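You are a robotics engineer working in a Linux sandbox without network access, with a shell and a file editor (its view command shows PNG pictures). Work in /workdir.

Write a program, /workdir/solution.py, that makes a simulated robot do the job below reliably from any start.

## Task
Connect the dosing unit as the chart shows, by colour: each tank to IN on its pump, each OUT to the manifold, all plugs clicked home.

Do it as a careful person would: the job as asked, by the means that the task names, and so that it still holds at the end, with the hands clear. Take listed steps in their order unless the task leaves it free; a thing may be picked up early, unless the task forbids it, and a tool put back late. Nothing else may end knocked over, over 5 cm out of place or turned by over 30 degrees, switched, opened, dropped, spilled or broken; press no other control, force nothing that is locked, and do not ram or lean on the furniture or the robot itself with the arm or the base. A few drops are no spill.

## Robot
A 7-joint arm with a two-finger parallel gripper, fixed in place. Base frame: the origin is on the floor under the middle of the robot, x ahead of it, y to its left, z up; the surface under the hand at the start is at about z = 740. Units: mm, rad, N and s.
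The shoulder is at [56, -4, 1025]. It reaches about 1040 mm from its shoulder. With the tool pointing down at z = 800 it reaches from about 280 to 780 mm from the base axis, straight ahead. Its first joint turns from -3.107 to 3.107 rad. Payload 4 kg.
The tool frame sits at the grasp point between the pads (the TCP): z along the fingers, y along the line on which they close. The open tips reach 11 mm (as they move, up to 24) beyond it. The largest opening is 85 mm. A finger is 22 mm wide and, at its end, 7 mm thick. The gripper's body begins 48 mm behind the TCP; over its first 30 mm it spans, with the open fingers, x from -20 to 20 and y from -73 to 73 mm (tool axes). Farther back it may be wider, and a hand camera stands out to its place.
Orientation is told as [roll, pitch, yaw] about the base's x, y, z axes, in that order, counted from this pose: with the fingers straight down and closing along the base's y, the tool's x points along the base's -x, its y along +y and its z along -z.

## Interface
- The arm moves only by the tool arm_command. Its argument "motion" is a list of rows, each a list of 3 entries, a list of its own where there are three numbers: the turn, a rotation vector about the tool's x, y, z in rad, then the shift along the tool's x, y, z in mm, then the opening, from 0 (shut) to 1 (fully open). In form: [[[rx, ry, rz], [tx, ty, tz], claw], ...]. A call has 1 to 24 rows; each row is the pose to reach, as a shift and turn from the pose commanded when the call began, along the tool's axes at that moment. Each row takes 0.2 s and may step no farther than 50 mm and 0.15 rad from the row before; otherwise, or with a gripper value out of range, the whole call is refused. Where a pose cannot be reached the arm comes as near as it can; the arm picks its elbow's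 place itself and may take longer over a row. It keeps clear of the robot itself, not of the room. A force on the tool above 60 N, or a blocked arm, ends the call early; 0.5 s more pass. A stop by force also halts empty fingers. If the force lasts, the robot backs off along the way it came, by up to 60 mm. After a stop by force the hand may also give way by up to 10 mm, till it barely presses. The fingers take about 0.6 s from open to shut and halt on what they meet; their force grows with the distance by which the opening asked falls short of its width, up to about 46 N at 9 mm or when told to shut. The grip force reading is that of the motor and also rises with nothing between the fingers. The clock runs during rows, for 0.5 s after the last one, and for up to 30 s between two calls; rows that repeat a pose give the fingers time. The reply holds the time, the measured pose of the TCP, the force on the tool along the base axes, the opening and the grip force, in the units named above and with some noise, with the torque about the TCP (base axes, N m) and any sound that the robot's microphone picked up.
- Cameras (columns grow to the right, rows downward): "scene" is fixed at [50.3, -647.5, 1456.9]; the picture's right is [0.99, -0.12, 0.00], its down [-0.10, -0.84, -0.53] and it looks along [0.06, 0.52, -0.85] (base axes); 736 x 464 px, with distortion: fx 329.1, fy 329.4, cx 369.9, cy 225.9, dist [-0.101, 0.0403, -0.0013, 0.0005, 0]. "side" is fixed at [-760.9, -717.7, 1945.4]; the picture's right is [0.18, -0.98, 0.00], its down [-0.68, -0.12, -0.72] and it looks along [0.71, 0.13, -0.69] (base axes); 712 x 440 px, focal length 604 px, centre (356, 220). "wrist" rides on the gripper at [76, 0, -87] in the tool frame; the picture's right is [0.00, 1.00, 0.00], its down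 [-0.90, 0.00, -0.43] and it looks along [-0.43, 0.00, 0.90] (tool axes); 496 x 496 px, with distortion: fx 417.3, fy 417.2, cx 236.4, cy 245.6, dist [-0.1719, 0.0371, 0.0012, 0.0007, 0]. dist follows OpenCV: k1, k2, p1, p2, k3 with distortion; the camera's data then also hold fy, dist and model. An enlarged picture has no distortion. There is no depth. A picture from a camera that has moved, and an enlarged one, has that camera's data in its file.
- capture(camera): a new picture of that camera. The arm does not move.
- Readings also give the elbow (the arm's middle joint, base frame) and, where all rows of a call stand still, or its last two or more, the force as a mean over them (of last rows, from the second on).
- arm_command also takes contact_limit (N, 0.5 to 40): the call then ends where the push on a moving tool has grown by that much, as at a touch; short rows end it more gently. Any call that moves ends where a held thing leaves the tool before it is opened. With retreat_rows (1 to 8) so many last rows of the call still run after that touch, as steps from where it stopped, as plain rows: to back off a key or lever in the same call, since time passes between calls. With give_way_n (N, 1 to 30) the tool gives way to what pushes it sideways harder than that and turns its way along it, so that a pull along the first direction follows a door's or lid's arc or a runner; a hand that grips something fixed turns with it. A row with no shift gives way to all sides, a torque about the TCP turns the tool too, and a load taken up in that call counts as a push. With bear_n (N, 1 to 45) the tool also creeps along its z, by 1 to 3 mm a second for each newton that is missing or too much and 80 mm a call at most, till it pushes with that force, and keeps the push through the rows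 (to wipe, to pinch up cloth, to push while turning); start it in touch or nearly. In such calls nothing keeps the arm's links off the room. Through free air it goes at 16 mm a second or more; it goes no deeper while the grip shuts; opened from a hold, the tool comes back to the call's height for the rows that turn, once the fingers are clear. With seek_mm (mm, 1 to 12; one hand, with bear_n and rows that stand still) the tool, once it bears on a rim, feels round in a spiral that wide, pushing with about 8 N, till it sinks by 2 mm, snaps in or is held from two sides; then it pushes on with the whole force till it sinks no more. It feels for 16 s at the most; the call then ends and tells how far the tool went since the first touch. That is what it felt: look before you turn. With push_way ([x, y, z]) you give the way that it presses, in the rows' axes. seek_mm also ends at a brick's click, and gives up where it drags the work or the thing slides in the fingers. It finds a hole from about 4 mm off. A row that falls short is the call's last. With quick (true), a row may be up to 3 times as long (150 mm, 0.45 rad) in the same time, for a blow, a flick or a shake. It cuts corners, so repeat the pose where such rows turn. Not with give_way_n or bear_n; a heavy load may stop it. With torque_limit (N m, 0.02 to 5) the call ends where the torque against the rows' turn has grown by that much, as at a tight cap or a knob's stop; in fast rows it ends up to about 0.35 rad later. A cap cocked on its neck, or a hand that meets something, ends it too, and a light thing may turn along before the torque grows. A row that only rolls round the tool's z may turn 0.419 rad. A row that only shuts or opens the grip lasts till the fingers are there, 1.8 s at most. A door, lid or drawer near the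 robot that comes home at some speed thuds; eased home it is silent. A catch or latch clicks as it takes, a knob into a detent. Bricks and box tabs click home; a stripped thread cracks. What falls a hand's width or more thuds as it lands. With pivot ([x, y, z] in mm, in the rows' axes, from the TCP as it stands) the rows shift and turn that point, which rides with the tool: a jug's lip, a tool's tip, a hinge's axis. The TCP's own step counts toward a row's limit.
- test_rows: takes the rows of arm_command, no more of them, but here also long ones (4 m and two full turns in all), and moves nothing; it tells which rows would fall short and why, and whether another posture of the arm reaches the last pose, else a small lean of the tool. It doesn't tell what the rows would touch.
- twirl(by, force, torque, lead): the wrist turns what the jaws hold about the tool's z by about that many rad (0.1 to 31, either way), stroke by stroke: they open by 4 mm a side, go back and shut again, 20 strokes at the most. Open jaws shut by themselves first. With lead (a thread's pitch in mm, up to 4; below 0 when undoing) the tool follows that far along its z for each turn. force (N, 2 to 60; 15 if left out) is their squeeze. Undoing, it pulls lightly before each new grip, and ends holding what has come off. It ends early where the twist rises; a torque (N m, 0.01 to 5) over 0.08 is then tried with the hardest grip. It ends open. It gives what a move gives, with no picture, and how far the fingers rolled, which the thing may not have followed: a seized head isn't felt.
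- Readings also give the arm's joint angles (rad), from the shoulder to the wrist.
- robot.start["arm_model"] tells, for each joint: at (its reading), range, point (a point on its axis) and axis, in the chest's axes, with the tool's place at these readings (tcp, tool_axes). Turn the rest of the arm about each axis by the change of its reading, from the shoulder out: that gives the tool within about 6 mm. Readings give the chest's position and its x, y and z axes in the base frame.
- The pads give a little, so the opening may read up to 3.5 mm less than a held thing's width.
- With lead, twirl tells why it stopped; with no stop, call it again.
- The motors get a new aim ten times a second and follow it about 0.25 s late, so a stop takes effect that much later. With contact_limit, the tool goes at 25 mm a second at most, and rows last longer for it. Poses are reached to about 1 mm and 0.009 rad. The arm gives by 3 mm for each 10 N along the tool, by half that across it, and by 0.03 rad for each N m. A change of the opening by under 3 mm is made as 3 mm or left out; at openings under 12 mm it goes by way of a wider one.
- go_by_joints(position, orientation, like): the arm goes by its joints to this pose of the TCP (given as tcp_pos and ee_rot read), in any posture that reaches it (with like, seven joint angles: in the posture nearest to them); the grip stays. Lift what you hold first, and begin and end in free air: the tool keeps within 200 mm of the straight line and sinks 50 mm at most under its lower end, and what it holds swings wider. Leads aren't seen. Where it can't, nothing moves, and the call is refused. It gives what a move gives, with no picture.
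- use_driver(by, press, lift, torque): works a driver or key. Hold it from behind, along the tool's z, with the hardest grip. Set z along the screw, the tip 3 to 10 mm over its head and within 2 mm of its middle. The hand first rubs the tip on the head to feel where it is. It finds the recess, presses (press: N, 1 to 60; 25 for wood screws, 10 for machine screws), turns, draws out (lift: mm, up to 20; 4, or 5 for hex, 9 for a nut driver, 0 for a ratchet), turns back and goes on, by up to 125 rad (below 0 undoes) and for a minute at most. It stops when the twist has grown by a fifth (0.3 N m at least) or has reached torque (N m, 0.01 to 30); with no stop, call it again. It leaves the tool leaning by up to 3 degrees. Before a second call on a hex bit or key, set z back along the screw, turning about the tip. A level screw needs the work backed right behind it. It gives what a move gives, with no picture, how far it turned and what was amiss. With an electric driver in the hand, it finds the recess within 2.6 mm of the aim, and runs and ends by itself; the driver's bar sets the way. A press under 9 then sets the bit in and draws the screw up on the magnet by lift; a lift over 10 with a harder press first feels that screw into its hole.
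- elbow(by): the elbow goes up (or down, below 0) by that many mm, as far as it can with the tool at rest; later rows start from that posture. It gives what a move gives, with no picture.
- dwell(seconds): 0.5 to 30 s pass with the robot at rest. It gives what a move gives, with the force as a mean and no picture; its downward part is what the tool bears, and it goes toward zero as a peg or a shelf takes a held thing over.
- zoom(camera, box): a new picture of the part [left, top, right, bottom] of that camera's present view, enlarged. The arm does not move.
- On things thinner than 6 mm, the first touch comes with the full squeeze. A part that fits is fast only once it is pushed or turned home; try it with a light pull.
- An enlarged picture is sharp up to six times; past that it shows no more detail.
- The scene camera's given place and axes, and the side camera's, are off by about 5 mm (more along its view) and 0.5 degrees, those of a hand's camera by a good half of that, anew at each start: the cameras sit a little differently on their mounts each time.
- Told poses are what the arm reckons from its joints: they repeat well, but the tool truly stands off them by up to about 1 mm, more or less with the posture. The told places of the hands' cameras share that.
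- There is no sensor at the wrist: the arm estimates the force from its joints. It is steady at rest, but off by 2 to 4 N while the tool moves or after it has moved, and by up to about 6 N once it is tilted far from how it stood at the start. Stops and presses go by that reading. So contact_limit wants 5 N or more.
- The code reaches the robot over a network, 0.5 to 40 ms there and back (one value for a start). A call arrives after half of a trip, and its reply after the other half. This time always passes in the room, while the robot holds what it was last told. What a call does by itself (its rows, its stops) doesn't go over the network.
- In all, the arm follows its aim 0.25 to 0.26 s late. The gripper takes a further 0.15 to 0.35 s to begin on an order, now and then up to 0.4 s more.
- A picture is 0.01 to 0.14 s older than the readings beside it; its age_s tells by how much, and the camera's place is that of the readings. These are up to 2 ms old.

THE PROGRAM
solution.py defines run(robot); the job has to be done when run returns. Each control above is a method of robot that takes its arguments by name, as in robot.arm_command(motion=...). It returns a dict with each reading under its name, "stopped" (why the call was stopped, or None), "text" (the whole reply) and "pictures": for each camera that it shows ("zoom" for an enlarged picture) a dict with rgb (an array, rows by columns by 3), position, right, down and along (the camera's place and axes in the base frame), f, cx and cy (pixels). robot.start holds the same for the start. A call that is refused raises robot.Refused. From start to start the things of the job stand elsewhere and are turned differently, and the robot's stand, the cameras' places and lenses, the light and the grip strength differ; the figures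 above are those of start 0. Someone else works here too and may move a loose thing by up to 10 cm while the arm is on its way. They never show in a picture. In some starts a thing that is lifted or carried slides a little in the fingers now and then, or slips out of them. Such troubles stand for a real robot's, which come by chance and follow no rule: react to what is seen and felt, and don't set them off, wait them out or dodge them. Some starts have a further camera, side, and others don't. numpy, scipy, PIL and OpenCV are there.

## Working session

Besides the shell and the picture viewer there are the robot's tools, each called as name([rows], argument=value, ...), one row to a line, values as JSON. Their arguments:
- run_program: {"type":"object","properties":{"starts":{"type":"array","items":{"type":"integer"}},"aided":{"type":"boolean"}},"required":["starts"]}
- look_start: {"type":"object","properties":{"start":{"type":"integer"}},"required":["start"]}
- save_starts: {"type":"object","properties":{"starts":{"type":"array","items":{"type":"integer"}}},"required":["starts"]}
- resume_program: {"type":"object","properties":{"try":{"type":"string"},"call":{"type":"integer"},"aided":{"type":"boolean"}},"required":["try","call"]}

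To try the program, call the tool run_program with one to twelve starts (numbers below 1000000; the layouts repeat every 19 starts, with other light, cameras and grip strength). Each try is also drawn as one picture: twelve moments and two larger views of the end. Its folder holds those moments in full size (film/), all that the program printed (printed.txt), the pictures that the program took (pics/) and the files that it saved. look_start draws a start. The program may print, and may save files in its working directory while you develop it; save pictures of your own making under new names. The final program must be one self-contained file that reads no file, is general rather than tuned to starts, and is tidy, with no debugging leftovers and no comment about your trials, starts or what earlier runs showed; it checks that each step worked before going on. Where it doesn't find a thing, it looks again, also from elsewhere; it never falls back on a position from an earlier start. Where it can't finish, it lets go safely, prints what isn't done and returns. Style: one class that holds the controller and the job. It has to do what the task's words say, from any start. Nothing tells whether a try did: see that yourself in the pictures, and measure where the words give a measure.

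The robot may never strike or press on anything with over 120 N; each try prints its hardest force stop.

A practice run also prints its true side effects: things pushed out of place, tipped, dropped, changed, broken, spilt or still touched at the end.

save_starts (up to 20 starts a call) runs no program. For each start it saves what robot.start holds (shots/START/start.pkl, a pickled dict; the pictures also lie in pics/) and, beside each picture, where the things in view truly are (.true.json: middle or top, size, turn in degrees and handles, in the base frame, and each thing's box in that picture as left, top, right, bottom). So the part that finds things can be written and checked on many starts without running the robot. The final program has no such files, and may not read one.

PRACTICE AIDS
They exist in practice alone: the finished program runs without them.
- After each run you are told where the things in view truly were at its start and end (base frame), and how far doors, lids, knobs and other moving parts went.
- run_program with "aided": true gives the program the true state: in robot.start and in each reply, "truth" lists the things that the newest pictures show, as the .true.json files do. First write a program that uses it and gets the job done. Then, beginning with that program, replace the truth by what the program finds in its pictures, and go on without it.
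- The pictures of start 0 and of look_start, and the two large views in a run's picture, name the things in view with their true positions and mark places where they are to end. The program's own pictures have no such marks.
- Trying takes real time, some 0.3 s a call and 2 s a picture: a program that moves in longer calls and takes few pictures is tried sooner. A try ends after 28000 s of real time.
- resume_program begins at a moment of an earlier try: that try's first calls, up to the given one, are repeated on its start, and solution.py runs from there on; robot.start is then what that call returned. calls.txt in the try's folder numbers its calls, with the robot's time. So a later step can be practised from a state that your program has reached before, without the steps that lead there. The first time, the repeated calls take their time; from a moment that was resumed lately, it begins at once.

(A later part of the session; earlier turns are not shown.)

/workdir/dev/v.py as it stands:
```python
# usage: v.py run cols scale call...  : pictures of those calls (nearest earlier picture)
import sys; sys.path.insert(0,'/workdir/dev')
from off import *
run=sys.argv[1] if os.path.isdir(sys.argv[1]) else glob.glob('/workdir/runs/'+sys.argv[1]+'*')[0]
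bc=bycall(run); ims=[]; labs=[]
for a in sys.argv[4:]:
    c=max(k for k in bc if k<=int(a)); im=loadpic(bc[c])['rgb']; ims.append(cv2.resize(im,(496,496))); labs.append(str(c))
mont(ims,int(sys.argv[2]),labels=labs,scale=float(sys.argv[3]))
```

View /workdir/dev/v.png

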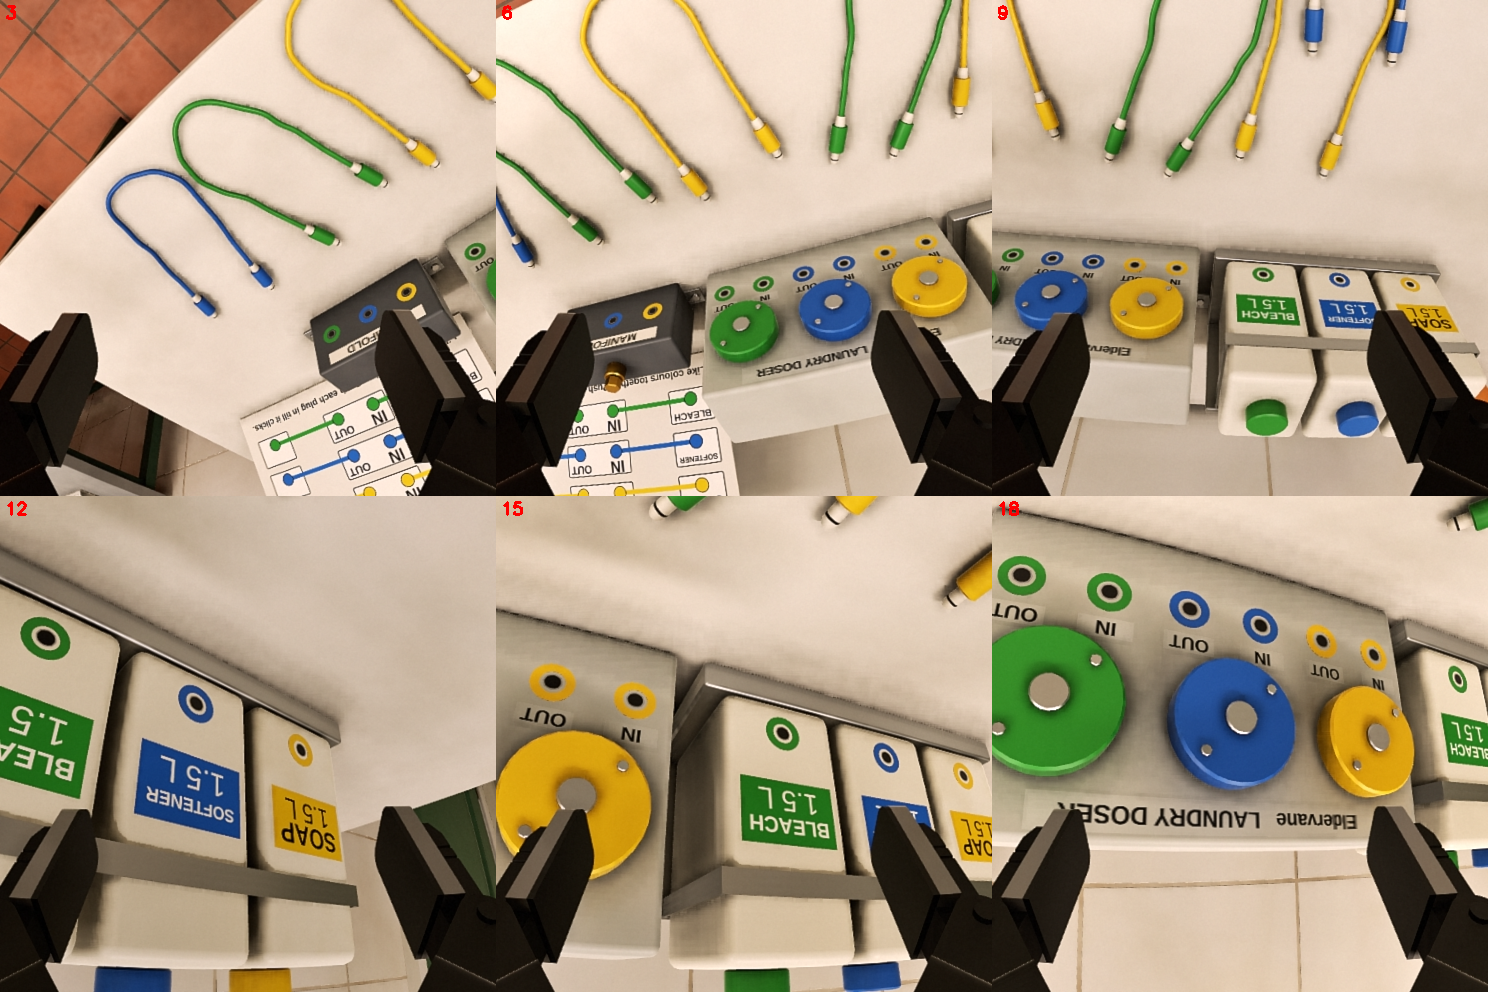

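```bash
cd /workdir && cp -r src dev/src_032
```

```text
(no output)
```

run_program(starts=[86,87,88,89,90,91,92,93,94,95,96,97])

```text
start 86: the program ran to its end; ended at 1836 s after 969 calls; force stops 0; side effects: none; picture: runs/032_start86/film.png
truly, at the start (base frame, mm): blue hose middle [-32.0, 561.0, 744.0]; blue hose plug middle [23.0, 678.0, 748.0], turned -45.0 degrees; blue hose plug middle [86.0, 615.0, 748.0], turned -45.0 degrees; yellow hose middle [57.0, 471.0, 744.0]; yellow hose plug middle [152.0, 559.0, 748.0], turned -67.0 degrees; yellow hose plug middle [187.0, 476.0, 748.0], turned -67.0 degrees; green hose middle [262.0, 284.0, 744.0]; green hose plug middle [303.0, 409.0, 748.0], turned -37.0 degrees; green hose plug middle [371.0, 352.0, 748.0], turned -38.0 degrees; yellow hose middle [301.0, 348.0, 750.0]; yellow hose plug middle [308.0, 478.0, 748.0], turned -23.0 degrees; yellow hose plug middle [393.0, 441.0, 748.0], turned -25.0 degrees; green hose middle [383.0, 255.0, 744.0]; green hose plug middle [449.0, 371.0, 748.0], turned -48.0 degrees; green hose plug middle [502.0, 298.0, 748.0], turned -47.0 degrees; blue hose middle [484.0, 163.0, 744.0]
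truly, at the end (base frame, mm): blue hose middle [236.0, 539.0, 769.0]; blue hose plug middle [207.0, 709.0, 785.0], turned -44.0 degrees; blue hose plug middle [406.0, 510.0, 785.0], turned -46.0 degrees; yellow hose middle [170.0, 604.0, 770.0]; yellow hose plug middle [144.0, 773.0, 785.0], turned -45.0 degrees; yellow hose plug middle [339.0, 577.0, 785.0], turned -46.0 degrees; green hose middle [302.0, 476.0, 763.0]; green hose plug middle [271.0, 645.0, 785.0], turned -44.0 degrees; green hose plug middle [472.0, 444.0, 785.0], turned -46.0 degrees; yellow hose middle [402.0, 374.0, 766.0]; yellow hose plug middle [373.0, 543.0, 785.0], turned -44.0 degrees; yellow hose plug middle [571.0, 345.0, 785.0], turned -46.0 degrees; green hose middle [497.0, 259.0, 765.0]; green hose plug middle [506.0, 410.0, 785.0], turned -45.0 degrees; green hose plug middle [649.0, 267.0, 785.0], turned -45.0 degrees; blue hose middle [448.0, 316.0, 766.0]
END t1836 cpu 219 filled 12 home 12

start 87: the program ran to its end; ended at 2129 s after 1030 calls; force stops 0; side effects: none; picture: runs/032_start87/film.png
truly, at the start (base frame, mm): blue hose middle [344.0, 495.0, 744.0]; blue hose plug middle [473.0, 513.0, 748.0], turned -102.0 degrees; blue hose plug middle [454.0, 425.0, 748.0], turned -102.0 degrees; yellow hose middle [322.0, 259.0, 744.0]; yellow hose plug middle [410.0, 355.0, 748.0], turned -63.0 degrees; yellow hose plug middle [451.0, 275.0, 748.0], turned -63.0 degrees; green hose middle [334.0, 148.0, 744.0]; green hose plug middle [453.0, 207.0, 748.0], turned -83.0 degrees; green hose plug middle [458.0, 124.0, 748.0], turned -79.0 degrees; yellow hose middle [282.0, -22.0, 744.0]; yellow hose plug middle [399.0, -21.0, 748.0],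 turned -115.0 degrees; yellow hose plug middle [397.0, -90.0, 748.0], turned -104.0 degrees; green hose middle [411.0, -94.0, 748.0]; green hose plug middle [481.0, 14.0, 749.0], turned -55.0 degrees; green hose plug middle [535.0, -53.0, 748.0], turned -51.0 degrees; blue hose middle [329.0, -250.0, 744.0]
truly, at the end (base frame, mm): blue hose middle [439.0, -43.0, 765.0]; blue hose plug middle [547.0, 76.0, 785.0], turned -89.0 degrees; blue hose plug middle [547.0, -165.0, 785.0], turned -91.0 degrees; yellow hose middle [447.0, 357.0, 769.0]; yellow hose plug middle [548.0, 495.0, 785.0], turned -90.0 degrees; yellow hose plug middle [548.0, 218.0, 785.0], turned -91.0 degrees; green hose middle [450.0, 172.0, 763.0]; green hose plug middle [548.0, 315.0, 785.0], turned -89.0 degrees; green hose plug middle [547.0, 30.0, 785.0], turned -92.0 degrees; yellow hose middle [448.0, 30.0, 766.0]; yellow hose plug middle [547.0, 170.0, 785.0], turned -88.0 degrees; yellow hose plug middle [548.0, -110.0, 785.0], turned -91.0 degrees; green hose middle [435.0, -118.0, 765.0]; green hose plug middle [548.0, -18.0, 785.0], turned -90.0 degrees; green hose plug middle [548.0, -220.0, 785.0], turned -90.0 degrees; blue hose middle [448.0, 263.0, 768.0]
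END t2129 cpu 172 filled 12 home 12

start 88: the program ran to its end; ended at 1537 s after 807 calls; force stops 0; side effects: none; picture: runs/032_start88/film.png
truly, at the start (base frame, mm): blue hose middle [420.0, 229.0, 744.0]; blue hose plug middle [522.0, 311.0, 748.0], turned -71.0 degrees; blue hose plug middle [550.0, 226.0, 748.0], turned -71.0 degrees; yellow hose middle [340.0, 158.0, 746.0]; yellow hose plug middle [470.0, 155.0, 749.0], turned -111.0 degrees; yellow hose plug middle [439.0, 74.0, 748.0], turned -112.0 degrees; green hose middle [419.0, 8.0, 748.0]; green hose plug middle [523.0, 91.0, 748.0], turned -75.0 degrees; green hose plug middle [545.0, 5.0, 748.0], turned -75.0 degrees; yellow hose middle [345.0, -166.0, 746.0]; yellow hose plug middle [475.0, -130.0, 748.0], turned -94.0 degrees; yellow hose plug middle [456.0, -236.0, 754.0], turned -102.0 degrees; green hose middle [402.0, -245.0, 744.0]; green hose plug middle [526.0, -288.0, 748.0], turned -129.0 degrees; green hose plug middle [468.0, -357.0, 748.0], turned -129.0 degrees; blue hose middle [455.0, -468.0, 744.0]
truly, at the end (base frame, mm): blue hose middle [497.0, 65.0, 771.0]; blue hose plug middle [598.0, 205.0, 785.0], turned -89.0 degrees; blue hose plug middle [597.0, -76.0, 785.0], turned -92.0 degrees; yellow hose middle [498.0, -169.0, 766.0]; yellow hose plug middle [598.0, -30.0, 785.0], turned -89.0 degrees; yellow hose plug middle [598.0, -309.0, 785.0], turned -91.0 degrees; green hose middle [500.0, -30.0, 765.0]; green hose plug middle [597.0, 115.0, 785.0], turned -88.0 degrees; green hose plug middle [598.0, -170.0, 785.0], turned -92.0 degrees; yellow hose middle [496.0, 155.0, 775.0]; yellow hose plug middle [598.0, 295.0, 785.0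], turned -90.0 degrees; yellow hose plug middle [598.0, 18.0, 785.0], turned -90.0 degrees; green hose middle [485.0, -318.0, 766.0]; green hose plug middle [598.0, -217.0, 785.0], turned -90.0 degrees; green hose plug middle [598.0, -420.0, 785.0], turned -90.0 degrees; blue hose middle [491.0, -243.0, 766.0]
END t1537 cpu 128 filled 12 home 12

start 89: the program ran to its end; ended at 2488 s after 1171 calls; force stops 0; side effects: none; picture: runs/032_start89/film.png
truly, at the start (base frame, mm): blue hose middle [421.0, 365.0, 744.0]; blue hose plug middle [551.0, 372.0, 748.0], turned -107.0 degrees; blue hose plug middle [525.0, 286.0, 748.0], turned -107.0 degrees; yellow hose middle [329.0, 104.0, 744.0]; yellow hose plug middle [417.0, 201.0, 748.0], turned -61.0 degrees; yellow hose plug middle [455.0, 124.0, 748.0], turned -60.0 degrees; green hose middle [340.0, -97.0, 744.0]; green hose plug middle [436.0, 4.0, 748.0], turned -63.0 degrees; green hose plug middle [473.0, -115.0, 748.0], turned -75.0 degrees; yellow hose middle [328.0, -18.0, 750.0]; yellow hose plug middle [465.0, -5.0, 759.0], turned -104.0 degrees; yellow hose plug middle [423.0, -108.0, 748.0], turned -110.0 degrees; green hose middle [323.0, -288.0, 744.0]; green hose plug middle [427.0, -212.0, 748.0], turned -73.0 degrees; green hose plug middle [448.0, -281.0, 748.0], turned -65.0 degrees; blue hose middle [318.0, -488.0, 745.0]
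truly, at the end (base frame, mm): blue hose middle [490.0, -190.0, 770.0]; blue hose plug middle [598.0, -74.0, 785.0], turned -90.0 degrees; blue hose plug middle [597.0, -314.0, 785.0], turned -91.0 degrees; yellow hose middle [497.0, 206.0, 771.0]; yellow hose plug middle [598.0, 345.0, 785.0], turned -90.0 degrees; yellow hose plug middle [598.0, 68.0, 785.0], turned -91.0 degrees; green hose middle [484.0, -268.0, 767.0]; green hose plug middle [598.0, -168.0, 785.0], turned -90.0 degrees; green hose plug middle [598.0, -370.0, 785.0], turned -90.0 degrees; yellow hose middle [534.0, -125.0, 778.0]; yellow hose plug middle [598.0, -260.0, 785.0], turned 89.0 degrees; yellow hose plug middle [596.0, 20.0, 785.0], turned 92.0 degrees; green hose middle [500.0, 22.0, 762.0]; green hose plug middle [598.0, 165.0, 785.0], turned -89.0 degrees; green hose plug middle [598.0, -120.0, 785.0], turned -91.0 degrees; blue hose middle [497.0, 114.0, 774.0]
END t2488 cpu 215 filled 12 home 12

start 90: the program ran to its end; ended at 1988 s after 967 calls; force stops 0; side effects: none; picture: runs/032_start90/film.png
truly, at the start (base frame, mm): blue hose middle [410.0, 430.0, 744.0]; blue hose plug middle [538.0, 449.0, 748.0], turned -102.0 degrees; blue hose plug middle [520.0, 361.0, 748.0], turned -102.0 degrees; yellow hose middle [304.0, 167.0, 744.0]; yellow hose plug middle [437.0, 164.0, 748.0], turned -109.0 degrees; yellow hose plug middle [399.0, 87.0, 748.0], turned -108.0 degrees; green hose middle [436.0, 71.0, 744.0]; green hose plug middle [548.0, 137.0, 748.0], turned -80.0 degrees; green hose plug middle [564.0, 49.0, 748.0], turned -79.0 degrees; yellow hose middle [390.0, 6.0, 746.0]; yellow hose plug middle [491.0, 81.0, 748.0], turned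 -75.0 degrees; yellow hose plug middle [521.0, 5.0, 748.0], turned -72.0 degrees; green hose middle [366.0, -225.0, 744.0]; green hose plug middle [482.0, -166.0, 748.0], turned -83.0 degrees; green hose plug middle [493.0, -255.0, 748.0], turned -83.0 degrees; blue hose middle [474.0, -441.0, 744.0]
truly, at the end (base frame, mm): blue hose middle [491.0, -143.0, 766.0]; blue hose plug middle [598.0, -23.0, 785.0], turned -89.0 degrees; blue hose plug middle [598.0, -265.0, 785.0], turned -90.0 degrees; yellow hose middle [497.0, 257.0, 769.0]; yellow hose plug middle [598.0, 395.0, 785.0], turned -90.0 degrees; yellow hose plug middle [598.0, 118.0, 785.0], turned -91.0 degrees; green hose middle [500.0, 72.0, 763.0]; green hose plug middle [597.0, 215.0, 785.0], turned -88.0 degrees; green hose plug middle [598.0, -70.0, 785.0], turned -91.0 degrees; yellow hose middle [498.0, -68.0, 765.0]; yellow hose plug middle [598.0, 70.0, 785.0], turned -89.0 degrees; yellow hose plug middle [598.0, -209.0, 785.0], turned -92.0 degrees; green hose middle [485.0, -218.0, 766.0]; green hose plug middle [598.0, -118.0, 785.0], turned -89.0 degrees; green hose plug middle [598.0, -320.0, 785.0], turned -90.0 degrees; blue hose middle [498.0, 165.0, 769.0]
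END t1988 cpu 194 filled 12 home 12

start 91: the program ran to its end; ended at 1675 s after 878 calls; force stops 0; side effects: none; picture: runs/032_start91/film.png
truly, at the start (base frame, mm): blue hose middle [409.0, 308.0, 744.0]; blue hose plug middle [508.0, 393.0, 748.0], turned -70.0 degrees; blue hose plug middle [539.0, 308.0, 748.0], turned -69.0 degrees; yellow hose middle [395.0, 164.0, 748.0]; yellow hose plug middle [506.0, 201.0, 748.0], turned 122.0 degrees; yellow hose plug middle [508.0, 161.0, 750.0], turned 74.0 degrees; green hose middle [375.0, 113.0, 744.0]; green hose plug middle [504.0, 138.0, 748.0], turned -98.0 degrees; green hose plug middle [488.0, 50.0, 748.0], turned -99.0 degrees; yellow hose middle [379.0, -108.0, 745.0]; yellow hose plug middle [479.0, -40.0, 748.0], turned -67.0 degrees; yellow hose plug middle [514.0, -123.0, 748.0], turned -67.0 degrees; green hose middle [294.0, -102.0, 744.0]; green hose plug middle [423.0, -87.0, 748.0], turned -104.0 degrees; green hose plug middle [402.0, -175.0, 748.0], turned -104.0 degrees; blue hose middle [421.0, -271.0, 744.0]
truly, at the end (base frame, mm): blue hose middle [497.0, 165.0, 771.0]; blue hose plug middle [597.0, 305.0, 785.0], turned -88.0 degrees; blue hose plug middle [597.0, 24.0, 785.0], turned -92.0 degrees; yellow hose middle [499.0, -69.0, 767.0]; yellow hose plug middle [598.0, -209.0, 785.0], turned 89.0 degrees; yellow hose plug middle [598.0, 70.0, 785.0], turned 91.0 degrees; green hose middle [499.0, 72.0, 763.0]; green hose plug middle [598.0, 215.0, 785.0], turned -88.0 degrees; green hose plug middle [597.0, -70.0, 785.0], turned -92.0 degrees; yellow hose middle [497.0, 262.0, 771.0]; yellow hose plug middle [598.0, 395.0, 785.0], turned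 -90.0 degrees; yellow hose plug middle [598.0, 118.0, 785.0], turned -91.0 degrees; green hose middle [485.0, -218.0, 766.0]; green hose plug middle [598.0, -118.0, 785.0], turned -89.0 degrees; green hose plug middle [598.0, -320.0, 785.0], turned -90.0 degrees; blue hose middle [489.0, -143.0, 766.0]
END t1675 cpu 144 filled 12 home 12

start 92: the program ran to its end; ended at 2116 s after 1035 calls; force stops 0; side effects: none; picture: runs/032_start92/film.png
truly, at the start (base frame, mm): blue hose middle [-21.0, 518.0, 744.0]; blue hose plug middle [-34.0, 647.0, 748.0], turned -14.0 degrees; blue hose plug middle [53.0, 625.0, 748.0], turned -14.0 degrees; yellow hose middle [75.0, 385.0, 743.0]; yellow hose plug middle [143.0, 507.0, 748.0], turned -48.0 degrees; yellow hose plug middle [212.0, 389.0, 748.0], turned -68.0 degrees; green hose middle [157.0, 440.0, 744.0]; green hose plug middle [235.0, 542.0, 748.0], turned -58.0 degrees; green hose plug middle [285.0, 470.0, 748.0], turned -57.0 degrees; yellow hose middle [285.0, 305.0, 746.0]; yellow hose plug middle [322.0, 432.0, 748.0], turned -34.0 degrees; yellow hose plug middle [374.0, 387.0, 748.0], turned -25.0 degrees; green hose middle [390.0, 315.0, 744.0]; green hose plug middle [485.0, 404.0, 748.0], turned -67.0 degrees; green hose plug middle [520.0, 321.0, 748.0], turned -67.0 degrees; blue hose middle [538.0, 138.0, 744.0]
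truly, at the end (base frame, mm): blue hose middle [200.0, 574.0, 769.0]; blue hose plug middle [172.0, 744.0, 785.0], turned -44.0 degrees; blue hose plug middle [369.0, 545.0, 785.0], turned -47.0 degrees; yellow hose middle [367.0, 410.0, 766.0]; yellow hose plug middle [338.0, 578.0, 785.0], turned -43.0 degrees; yellow hose plug middle [536.0, 381.0, 785.0], turned -46.0 degrees; green hose middle [267.0, 511.0, 763.0]; green hose plug middle [236.0, 681.0, 785.0], turned -44.0 degrees; green hose plug middle [437.0, 479.0, 785.0], turned -47.0 degrees; yellow hose middle [135.0, 639.0, 770.0]; yellow hose plug middle [108.0, 808.0, 785.0], turned -45.0 degrees; yellow hose plug middle [304.0, 612.0, 785.0], turned -46.0 degrees; green hose middle [462.0, 295.0, 766.0]; green hose plug middle [471.0, 446.0, 785.0], turned -45.0 degrees; green hose plug middle [614.0, 303.0, 785.0], turned -45.0 degrees; blue hose middle [413.0, 352.0, 766.0]
END t2116 cpu 249 filled 12 home 12

start 93: the program ran to its end; ended at 3901 s after 1830 calls; force stops 0; side effects: none; picture: runs/032_start93/film.png
truly, at the start (base frame, mm): blue hose middle [267.0, 284.0, 744.0]; blue hose plug middle [388.0, 330.0, 748.0], turned -90.0 degrees; blue hose plug middle [389.0, 240.0, 748.0], turned -89.0 degrees; yellow hose middle [374.0, 180.0, 744.0]; yellow hose plug middle [504.0, 192.0, 748.0], turned -107.0 degrees; yellow hose plug middle [479.0, 106.0, 748.0], turned -107.0 degrees; green hose middle [374.0, -5.0, 744.0]; green hose plug middle [476.0, 49.0, 748.0], turned -68.0 degrees; green hose plug middle [509.0, -34.0, 748.0], turned -68.0 degrees; yellow hose middle [296.0, -78.0, 744.0]; yellow hose plug middle [425.0, -74.0, 748.0], turned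 -108.0 degrees; yellow hose plug middle [397.0, -159.0, 748.0], turned -108.0 degrees; green hose middle [359.0, -237.0, 744.0]; green hose plug middle [483.0, -199.0, 748.0], turned -93.0 degrees; green hose plug middle [478.0, -289.0, 748.0], turned -93.0 degrees; blue hose middle [384.0, -416.0, 744.0]
truly, at the end (base frame, mm): blue hose middle [453.0, -202.0, 789.0]; blue hose plug middle [548.0, -315.0, 785.0], turned 87.0 degrees; blue hose plug middle [547.0, -74.0, 785.0], turned -88.0 degrees; yellow hose middle [446.0, 206.0, 771.0]; yellow hose plug middle [548.0, 345.0, 785.0], turned -90.0 degrees; yellow hose plug middle [547.0, 68.0, 785.0], turned -92.0 degrees; green hose middle [451.0, 30.0, 763.0]; green hose plug middle [548.0, 164.0, 785.0], turned -88.0 degrees; green hose plug middle [547.0, -120.0, 785.0], turned -91.0 degrees; yellow hose middle [449.0, -123.0, 766.0]; yellow hose plug middle [548.0, -259.0, 785.0], turned 88.0 degrees; yellow hose plug middle [548.0, 20.0, 785.0], turned 92.0 degrees; green hose middle [434.0, -264.0, 770.0]; green hose plug middle [548.0, -168.0, 785.0], turned -90.0 degrees; green hose plug middle [548.0, -370.0, 785.0], turned -90.0 degrees; blue hose middle [447.0, 114.0, 771.0]
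END t3901 cpu 368 filled 12 home 12

start 94: the program ran to its end; ended at 1374 s after 770 calls; force stops 0; side effects: none; picture: runs/032_start94/film.png
truly, at the start (base frame, mm): blue hose middle [80.0, 572.0, 744.0]; blue hose plug middle [84.0, 702.0, 748.0], turned -22.0 degrees; blue hose plug middle [167.0, 669.0, 748.0], turned -22.0 degrees; yellow hose middle [200.0, 458.0, 744.0]; yellow hose plug middle [274.0, 565.0, 748.0], turned -55.0 degrees; yellow hose plug middle [325.0, 491.0, 748.0], turned -55.0 degrees; green hose middle [280.0, 312.0, 744.0]; green hose plug middle [325.0, 431.0, 748.0], turned -41.0 degrees; green hose plug middle [386.0, 385.0, 748.0], turned -36.0 degrees; yellow hose middle [301.0, 308.0, 746.0]; yellow hose plug middle [384.0, 418.0, 748.0], turned -55.0 degrees; yellow hose plug middle [427.0, 319.0, 748.0], turned -61.0 degrees; green hose middle [445.0, 263.0, 744.0]; green hose plug middle [523.0, 367.0, 748.0], turned -55.0 degrees; green hose plug middle [572.0, 292.0, 748.0], turned -57.0 degrees; blue hose middle [487.0, 134.0, 744.0]
truly, at the end (base frame, mm): blue hose middle [236.0, 539.0, 769.0]; blue hose plug middle [207.0, 709.0, 785.0], turned -44.0 degrees; blue hose plug middle [406.0, 510.0, 785.0], turned -46.0 degrees; yellow hose middle [170.0, 604.0, 770.0]; yellow hose plug middle [144.0, 773.0, 785.0], turned -45.0 degrees; yellow hose plug middle [339.0, 577.0, 785.0], turned -47.0 degrees; green hose middle [303.0, 475.0, 763.0]; green hose plug middle [271.0, 645.0, 785.0], turned -43.0 degrees; green hose plug middle [472.0, 444.0, 785.0], turned -46.0 degrees; yellow hose middle [401.0, 375.0, 766.0]; yellow hose plug middle [373.0, 543.0, 785.0], turned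 -44.0 degrees; yellow hose plug middle [571.0, 345.0, 785.0], turned -47.0 degrees; green hose middle [497.0, 259.0, 765.0]; green hose plug middle [506.0, 410.0, 785.0], turned -44.0 degrees; green hose plug middle [648.0, 267.0, 785.0], turned -45.0 degrees; blue hose middle [448.0, 315.0, 766.0]
END t1374 cpu 109 filled 12 home 12

start 95: the program ran to its end; ended at 1669 s after 855 calls; force stops 0; side effects: none; picture: runs/032_start95/film.png
truly, at the start (base frame, mm): blue hose middle [409.0, -88.0, 744.0]; blue hose plug middle [485.0, -193.0, 748.0], turned -164.0 degrees; blue hose plug middle [398.0, -218.0, 748.0], turned -165.0 degrees; yellow hose middle [388.0, -186.0, 747.0]; yellow hose plug middle [470.0, -296.0, 748.0], turned -165.0 degrees; yellow hose plug middle [347.0, -316.0, 748.0], turned -176.0 degrees; green hose middle [365.0, -335.0, 744.0]; green hose plug middle [491.0, -368.0, 748.0], turned -125.0 degrees; green hose plug middle [439.0, -442.0, 748.0], turned -125.0 degrees; yellow hose middle [164.0, -452.0, 746.0]; yellow hose plug middle [291.0, -470.0, 748.0], turned -117.0 degrees; yellow hose plug middle [260.0, -532.0, 748.0], turned -110.0 degrees; green hose middle [89.0, -507.0, 748.0]; green hose plug middle [185.0, -588.0, 748.0], turned -148.0 degrees; green hose plug middle [147.0, -613.0, 748.0], turned -131.0 degrees; blue hose middle [67.0, -572.0, 744.0]
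truly, at the end (base frame, mm): blue hose middle [433.0, -343.0, 769.0]; blue hose plug middle [603.0, -313.0, 785.0], turned -134.0 degrees; blue hose plug middle [404.0, -512.0, 785.0], turned -136.0 degrees; yellow hose middle [497.0, -276.0, 770.0]; yellow hose plug middle [667.0, -250.0, 785.0], turned -135.0 degrees; yellow hose plug middle [471.0, -446.0, 785.0], turned -136.0 degrees; green hose middle [370.0, -409.0, 763.0]; green hose plug middle [539.0, -377.0, 785.0], turned -134.0 degrees; green hose plug middle [338.0, -579.0, 785.0], turned -136.0 degrees; yellow hose middle [268.0, -508.0, 766.0]; yellow hose plug middle [437.0, -479.0, 785.0], turned -134.0 degrees; yellow hose plug middle [239.0, -677.0, 785.0], turned -136.0 degrees; green hose middle [152.0, -603.0, 765.0]; green hose plug middle [303.0, -612.0, 785.0], turned -134.0 degrees; green hose plug middle [161.0, -755.0, 785.0], turned -135.0 degrees; blue hose middle [210.0, -554.0, 766.0]
END t1669 cpu 159 filled 12 home 12

start 96: the program ran to its end; ended at 2969 s after 1368 calls; force stops 0; side effects: none; picture: runs/032_start96/film.png
truly, at the start (base frame, mm): blue hose middle [252.0, 224.0, 744.0]; blue hose plug middle [361.0, 294.0, 748.0], turned -78.0 degrees; blue hose plug middle [381.0, 206.0, 748.0], turned -77.0 degrees; yellow hose middle [340.0, 40.0, 744.0]; yellow hose plug middle [463.0, 70.0, 748.0], turned -97.0 degrees; yellow hose plug middle [458.0, -20.0, 748.0], turned -98.0 degrees; green hose middle [319.0, -72.0, 744.0]; green hose plug middle [457.0, -83.0, 748.0], turned -114.0 degrees; green hose plug middle [382.0, -195.0, 748.0], turned -133.0 degrees; yellow hose middle [360.0, -162.0, 747.0]; yellow hose plug middle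 [489.0, -128.0, 748.0], turned -95.0 degrees; yellow hose plug middle [473.0, -226.0, 749.0], turned -97.0 degrees; green hose middle [343.0, -252.0, 745.0]; green hose plug middle [463.0, -280.0, 748.0], turned -124.0 degrees; green hose plug middle [438.0, -340.0, 748.0], turned -115.0 degrees; blue hose middle [366.0, -522.0, 744.0]
truly, at the end (base frame, mm): blue hose middle [449.0, 63.0, 772.0]; blue hose plug middle [548.0, -76.0, 785.0], turned 89.0 degrees; blue hose plug middle [548.0, 205.0, 785.0], turned 91.0 degrees; yellow hose middle [447.0, 157.0, 771.0]; yellow hose plug middle [548.0, 295.0, 785.0], turned -90.0 degrees; yellow hose plug middle [548.0, 18.0, 785.0], turned -91.0 degrees; green hose middle [452.0, -29.0, 765.0]; green hose plug middle [547.0, 114.0, 785.0], turned -88.0 degrees; green hose plug middle [548.0, -170.0, 785.0], turned -92.0 degrees; yellow hose middle [448.0, -170.0, 767.0]; yellow hose plug middle [548.0, -30.0, 785.0], turned -88.0 degrees; yellow hose plug middle [548.0, -310.0, 785.0], turned -91.0 degrees; green hose middle [429.0, -313.0, 761.0]; green hose plug middle [548.0, -218.0, 785.0], turned -90.0 degrees; green hose plug middle [537.0, -418.0, 781.0], turned -92.0 degrees; blue hose middle [440.0, -243.0, 766.0]
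END t2969 cpu 246 filled 12 home 11

start 97: the program ran to its end; ended at 1990 s after 960 calls; force stops 0; side effects: none; picture: runs/032_start97/film.png
truly, at the start (base frame, mm): blue hose middle [16.0, 446.0, 743.0]; blue hose plug middle [96.0, 549.0, 748.0], turned -58.0 degrees; blue hose plug middle [143.0, 472.0, 748.0], turned -58.0 degrees; yellow hose middle [200.0, 354.0, 744.0]; yellow hose plug middle [254.0, 472.0, 748.0], turned -45.0 degrees; yellow hose plug middle [318.0, 408.0, 748.0], turned -45.0 degrees; green hose middle [199.0, 442.0, 746.0]; green hose plug middle [273.0, 553.0, 748.0], turned -58.0 degrees; green hose plug middle [321.0, 476.0, 748.0], turned -58.0 degrees; yellow hose middle [331.0, 317.0, 744.0]; yellow hose plug middle [435.0, 395.0, 748.0], turned -74.0 degrees; yellow hose plug middle [461.0, 308.0, 748.0], turned -74.0 degrees; green hose middle [432.0, 204.0, 746.0]; green hose plug middle [528.0, 301.0, 748.0], turned -63.0 degrees; green hose plug middle [565.0, 192.0, 749.0], turned -75.0 degrees; blue hose middle [525.0, 161.0, 744.0]
truly, at the end (base frame, mm): blue hose middle [272.0, 503.0, 771.0]; blue hose plug middle [441.0, 475.0, 785.0], turned 134.0 degrees; blue hose plug middle [242.0, 673.0, 785.0], turned 137.0 degrees; yellow hose middle [205.0, 569.0, 770.0]; yellow hose plug middle [179.0, 737.0, 785.0], turned -45.0 degrees; yellow hose plug middle [374.0, 541.0, 785.0], turned -47.0 degrees; green hose middle [339.0, 439.0, 764.0]; green hose plug middle [306.0, 610.0, 785.0], turned -44.0 degrees; green hose plug middle [507.0, 408.0, 785.0], turned -47.0 degrees; yellow hose middle [436.0, 339.0, 767.0]; yellow hose plug middle [409.0, 508.0, 785.0], turned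 -44.0 degrees; yellow hose plug middle [606.0, 310.0, 785.0], turned -47.0 degrees; green hose middle [533.0, 223.0, 766.0]; green hose plug middle [541.0, 375.0, 785.0], turned -44.0 degrees; green hose plug middle [684.0, 232.0, 785.0], turned -45.0 degrees; blue hose middle [484.0, 280.0, 766.0]
END t1990 cpu 244 filled 12 home 12
```

```bash
cd /workdir; cat dev/l.sh; grep -n "manifold\|Trying\|Not clicked" runs/032_start96/log.txt | cut -c1-200; tail -60 runs/032_start96/log.txt | cut -c1-220
```

```text
# usage: dev/l.sh RUN  : condensed log
grep -vE ' (2view|held|push:|gap) | grip\[|    err' /workdir/runs/$1*/log.txt | cut -c1-${2:-190}
66:Trying again: the fingers shut to 8.1 mm instead of 6 mm.
77:Trying again: the fingers shut to 8.4 mm instead of 6 mm.
102:#748 t1856 connect y[530, 138, 8]/-60°>S s0.93 yellow manifold
108:    #784 gap yellow manifold -0.0
130:Trying again: the fingers came down on something.
155:#1046 t2495 connect b[627, 128, 8]/-56°>S s0.96 blue manifold
160:    #1077 gap blue manifold -0.0
187:#1221 t2797 connect g[705, 127, 8]/-53°>S s0.89 green manifold
192:    #1255 gap green manifold None
193:    #1260 gap green manifold 13.6
194:#1261 t2861 press_home green manifold 13.60
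195:    #1271 gap green manifold None
196:    #1275 gap green manifold 12.6
197:#1276 t2879 press_home green manifold 12.60
198:    #1286 gap green manifold None
199:    #1290 gap green manifold 12.9
200:#1291 t2898 press_home green manifold 12.90
201:    #1301 gap green manifold None
202:    #1305 gap green manifold 12.9
203:#1306 t2917 press_home green manifold 12.90
204:    #1316 gap green manifold None
205:    #1320 gap green manifold 12.7
206:    #1324 gap green manifold None
207:    #1328 gap green manifold 12.7
208:    #1332 gap blue manifold -0.0
209:    #1336 gap yellow manifold -0.1
219:Not clicked home: green manifold.
    #1089 survey 3p: y-132/124 y-59/101 g901/119 g976/187
    #1092 inspect y[-60, 101, 8]/28°>-132 s0.96 crowd 0 crossed 0
#1093 t2581 connect y[-60, 101, 8]/28°>-132 s0.96 yellow IN
    #1100 2view y[-60, 101, 7]/28°>-132 s0.85 moved [-0.4  0.8 -1. ] pitch -5
    #1105 grip[-54, 114, 27] w16 lean32 dz -3.1 width 15.9
    #1113 held d(along,top,side)=1.5 2.8 0.1 pitch 1.5 yaw -0.1 w=15.9
    #1122 push: 9.0 F4 | 7.1 F8 | 3.3 F8 | 2.2 F17 | 1.6 F24 | -2.7 F22 snap | -2.7 F-0
    #1126 gap yellow IN -0.5
    #1133 survey 1p: y79/123S
    #1136 inspect y[79, 122, 8]/52°>S s0.96 crowd 0 crossed 0
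#1137 t2649 connect y[79, 122, 8]/52°>S s0.96 yellow tank
    #1143 2view y[79, 123, 6]/52°>S s0.84 moved [ 0.1  0.5 -1.7] pitch -3
    #1148 grip[91, 132, 27] w16 lean32 dz -2.4 width 15.7
    #1157 held d(along,top,side)=1.4 2.6 0.1 pitch 1.1 yaw 0.2 w=15.7
    #1164 push: 7.7 F3 | 2.8 F3 | 0.8 F13 | -3.4 F15 snap | -3.4 F0
    #1168 gap yellow tank 0.2
    #1177 survey 2p: g901/119 g976/187
    #1180 inspect g[903, 119, 8]/-47°>976 s0.80 crowd 0 crossed 0
#1181 t2734 connect g[903, 119, 8]/-47°>976 s0.80 green OUT
    #1184 2view g[903, 119, 8]/-45°>976 s0.78 moved [ 0.1 -0.2 -0.3] pitch -8
    #1189 grip[893, 129, 27] w16 lean32 dz -3.3 width 15.9
    #1197 held d(along,top,side)=2.9 1.8 0.4 pitch 1.0 yaw -0.2 w=15.9
    #1206 push: 9.1 F5 | 5.9 F5 | 3.7 F11 | 2.5 F19 | 0.1 F22 | -2.1 F25 snap | -2.0 F-1
    #1210 gap green OUT -0.1
    #1217 survey 1p: g703/128S
    #1220 inspect g[705, 127, 8]/-53°>S s0.89 crowd 0 crossed 0
#1221 t2797 connect g[705, 127, 8]/-53°>S s0.89 green manifold
    #1228 2view g[706, 127, 6]/-53°>S s0.74 moved [ 0.3  0.3 -2. ] pitch -0
    #1233 grip[694, 135, 27] w16 lean32 dz -2.7 width 15.7
    #1239 held d(along,top,side)=1.6 3.9 0.2 pitch 0.8 yaw -0.4 w=15.7
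    #1251 push: 11.0 F7 | 11.0 F10 | 11.0 F16 | 10.9 F21 | 10.9 F25 | 10.0 F28 | 8.5 F29 | 7.1 F33 | -0.2 F27 | 1.8 F3
    #1255 gap green manifold None
    #1260 gap green manifold 13.6
#1261 t2861 press_home green manifold 13.60
    #1271 gap green manifold None
    #1275 gap green manifold 12.6
#1276 t2879 press_home green manifold 12.60
    #1286 gap green manifold None
    #1290 gap green manifold 12.9
#1291 t2898 press_home green manifold 12.90
    #1301 gap green manifold None
    #1305 gap green manifold 12.9
#1306 t2917 press_home green manifold 12.90
    #1316 gap green manifold None
    #1320 gap green manifold 12.7
    #1324 gap green manifold None
    #1328 gap green manifold 12.7
    #1332 gap blue manifold -0.0
    #1336 gap yellow manifold -0.1
    #1340 gap green OUT 0.1
    #1341 gap green IN 0.2
    #1345 gap blue OUT 0.3
    #1346 gap blue IN 0.2
    #1350 gap yellow OUT 0.7
    #1351 gap yellow IN 0.1
    #1356 gap green tank 0.4
    #1360 gap blue tank -1.1
    #1364 gap yellow tank -1.4
Not clicked home: green manifold.
END t2969 cpu 246 filled 12 home 11
```

```bash
cd /workdir && for r in runs/032_*; do echo $r $(grep -c "berth " $r/log.txt) berths $(grep -c "plug_spots" $r/log.txt) drags $(grep -c " connect " $r/log.txt) conn $(grep -c press_home $r/log.txt) press $(grep -c "REFUSED" $r/log.txt) ref; grep "Trying\|heard" $r/log.txt | cut -c1-130; done
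```

```text
runs/032_start86 7 berths 3 drags 12 conn 0 press 2 ref
runs/032_start87 7 berths 5 drags 12 conn 0 press 0 ref
runs/032_start88 4 berths 1 drags 12 conn 0 press 2 ref
runs/032_start89 11 berths 5 drags 12 conn 0 press 2 ref
runs/032_start90 7 berths 2 drags 12 conn 0 press 2 ref
runs/032_start91 4 berths 4 drags 12 conn 0 press 1 ref
Trying again: a plug is no longer where it was seen.
runs/032_start92 7 berths 4 drags 12 conn 0 press 3 ref
runs/032_start93 13 berths 22 drags 14 conn 0 press 3 ref
   #1035 go_by_joints heard=thud stopped=None F=[-0.1, 2.1, 1.9]
Trying again: a hose is caught or lost: stopped in row 7: the force on the tool changed by as much as was asked; the commanded pos
Trying again: the plug would not go into blue manifold.
Trying again: the plug would not go into blue manifold.
Trying again: found no way to move a hose.
Trying again: found no way to move a hose.
Trying again: found no way to move a hose.
Trying again: found no way to move a hose.
Trying again: a plug is no longer where it was seen.
Trying again: the fingers shut to 0.0 mm instead of 6 mm.
Trying again: the fingers shut to 2.0 mm instead of 6 mm.
Trying again: found no way to move a hose.
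Trying again: the fingers shut to 0.0 mm instead of 6 mm.
Trying again: a hose is caught or lost: stopped in row 3: the force on the tool changed by as much as was asked; the commanded pos
Trying again: a hose is caught or lost: stopped in row 2: the force on the tool changed by as much as was asked; the commanded pos
Trying again: a hose is caught or lost: stopped in row 2: the force on the tool changed by as much as was asked; the commanded pos
runs/032_start94 4 berths 1 drags 12 conn 0 press 0 ref
   #1 go_by_joints heard=None stopped=the arm was blocked (arm near the robot's body); the commanded pose is F=[0.3, -1.0, 0.6]
   #3 go_by_joints heard=None stopped=the arm was blocked (arm near the robot's body); the commanded pose is F=[-0.1, -1.6, 0.5]
Trying again: a plug is no longer where it was seen.
runs/032_start95 6 berths 1 drags 12 conn 0 press 0 ref
runs/032_start96 11 berths 9 drags 12 conn 4 press 1 ref
   #498 go_by_joints heard=thud stopped=None F=[1.3, 0.3, 0.1]
Trying again: the fingers shut to 8.1 mm instead of 6 mm.
Trying again: the fingers shut to 8.4 mm instead of 6 mm.
Trying again: the fingers came down on something.
runs/032_start97 6 berths 3 drags 12 conn 0 press 2 ref
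```

```bash
cd /workdir && sed -n '1236,1292p' runs/032_start96/calls.txt | cut -c1-200; python3 dev/v.py 032_start96 3 0.8 1239 1255 1260 1271 1275 1328
```

```text
1236 2821.8 s go_by_joints
1237 2823.6 s go_by_joints
1238 2824.6 s dwell
1239 2824.6 s zoom
1240 2826.1 s arm_command
1241 2827.2 s arm_command
1242 2829.4 s arm_command
1243 2832.1 s arm_command
1244 2834.9 s arm_command
1245 2837.6 s arm_command
1246 2840.4 s arm_command
1247 2843.1 s arm_command
1248 2845.9 s arm_command
1249 2848.6 s arm_command
1250 2851.4 s arm_command
1251 2852.7 s arm_command
1252 2854.7 s arm_command
1253 2856.1 s arm_command
1254 2857.1 s dwell
1255 2857.1 s zoom
1256 2857.9 s arm_command
1257 2859.9 s go_by_joints
1258 2861.4 s arm_command
1259 2861.5 s capture
1260 2861.5 s zoom
1261 2862.9 s arm_command
1262 2864.9 s go_by_joints
1263 2868.2 s arm_command
1264 2869.3 s arm_command
1265 2870.5 s arm_command
1266 2871.8 s arm_command
1267 2872.6 s arm_command
1268 2874.9 s go_by_joints
1269 2876.4 s arm_command
1270 2876.4 s capture
1271 2876.5 s zoom
1272 2878.5 s go_by_joints
1273 2879.2 s arm_command
1274 2879.3 s capture
1275 2879.3 s zoom
1276 2880.7 s arm_command
1277 2883.2 s go_by_joints
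1278 2886.6 s arm_command
1279 2887.9 s arm_command
1280 2889.1 s arm_command
1281 2890.4 s arm_command
1282 2891.2 s arm_command
1283 2893.7 s go_by_joints
1284 2895.2 s arm_command
1285 2895.2 s capture
1286 2895.3 s zoom
1287 2897.3 s go_by_joints
1288 2898.1 s arm_command
1289 2898.1 s capture
1290 2898.2 s zoom
1291 2899.6 s arm_command
1292 2902.4 s go_by_joints
```

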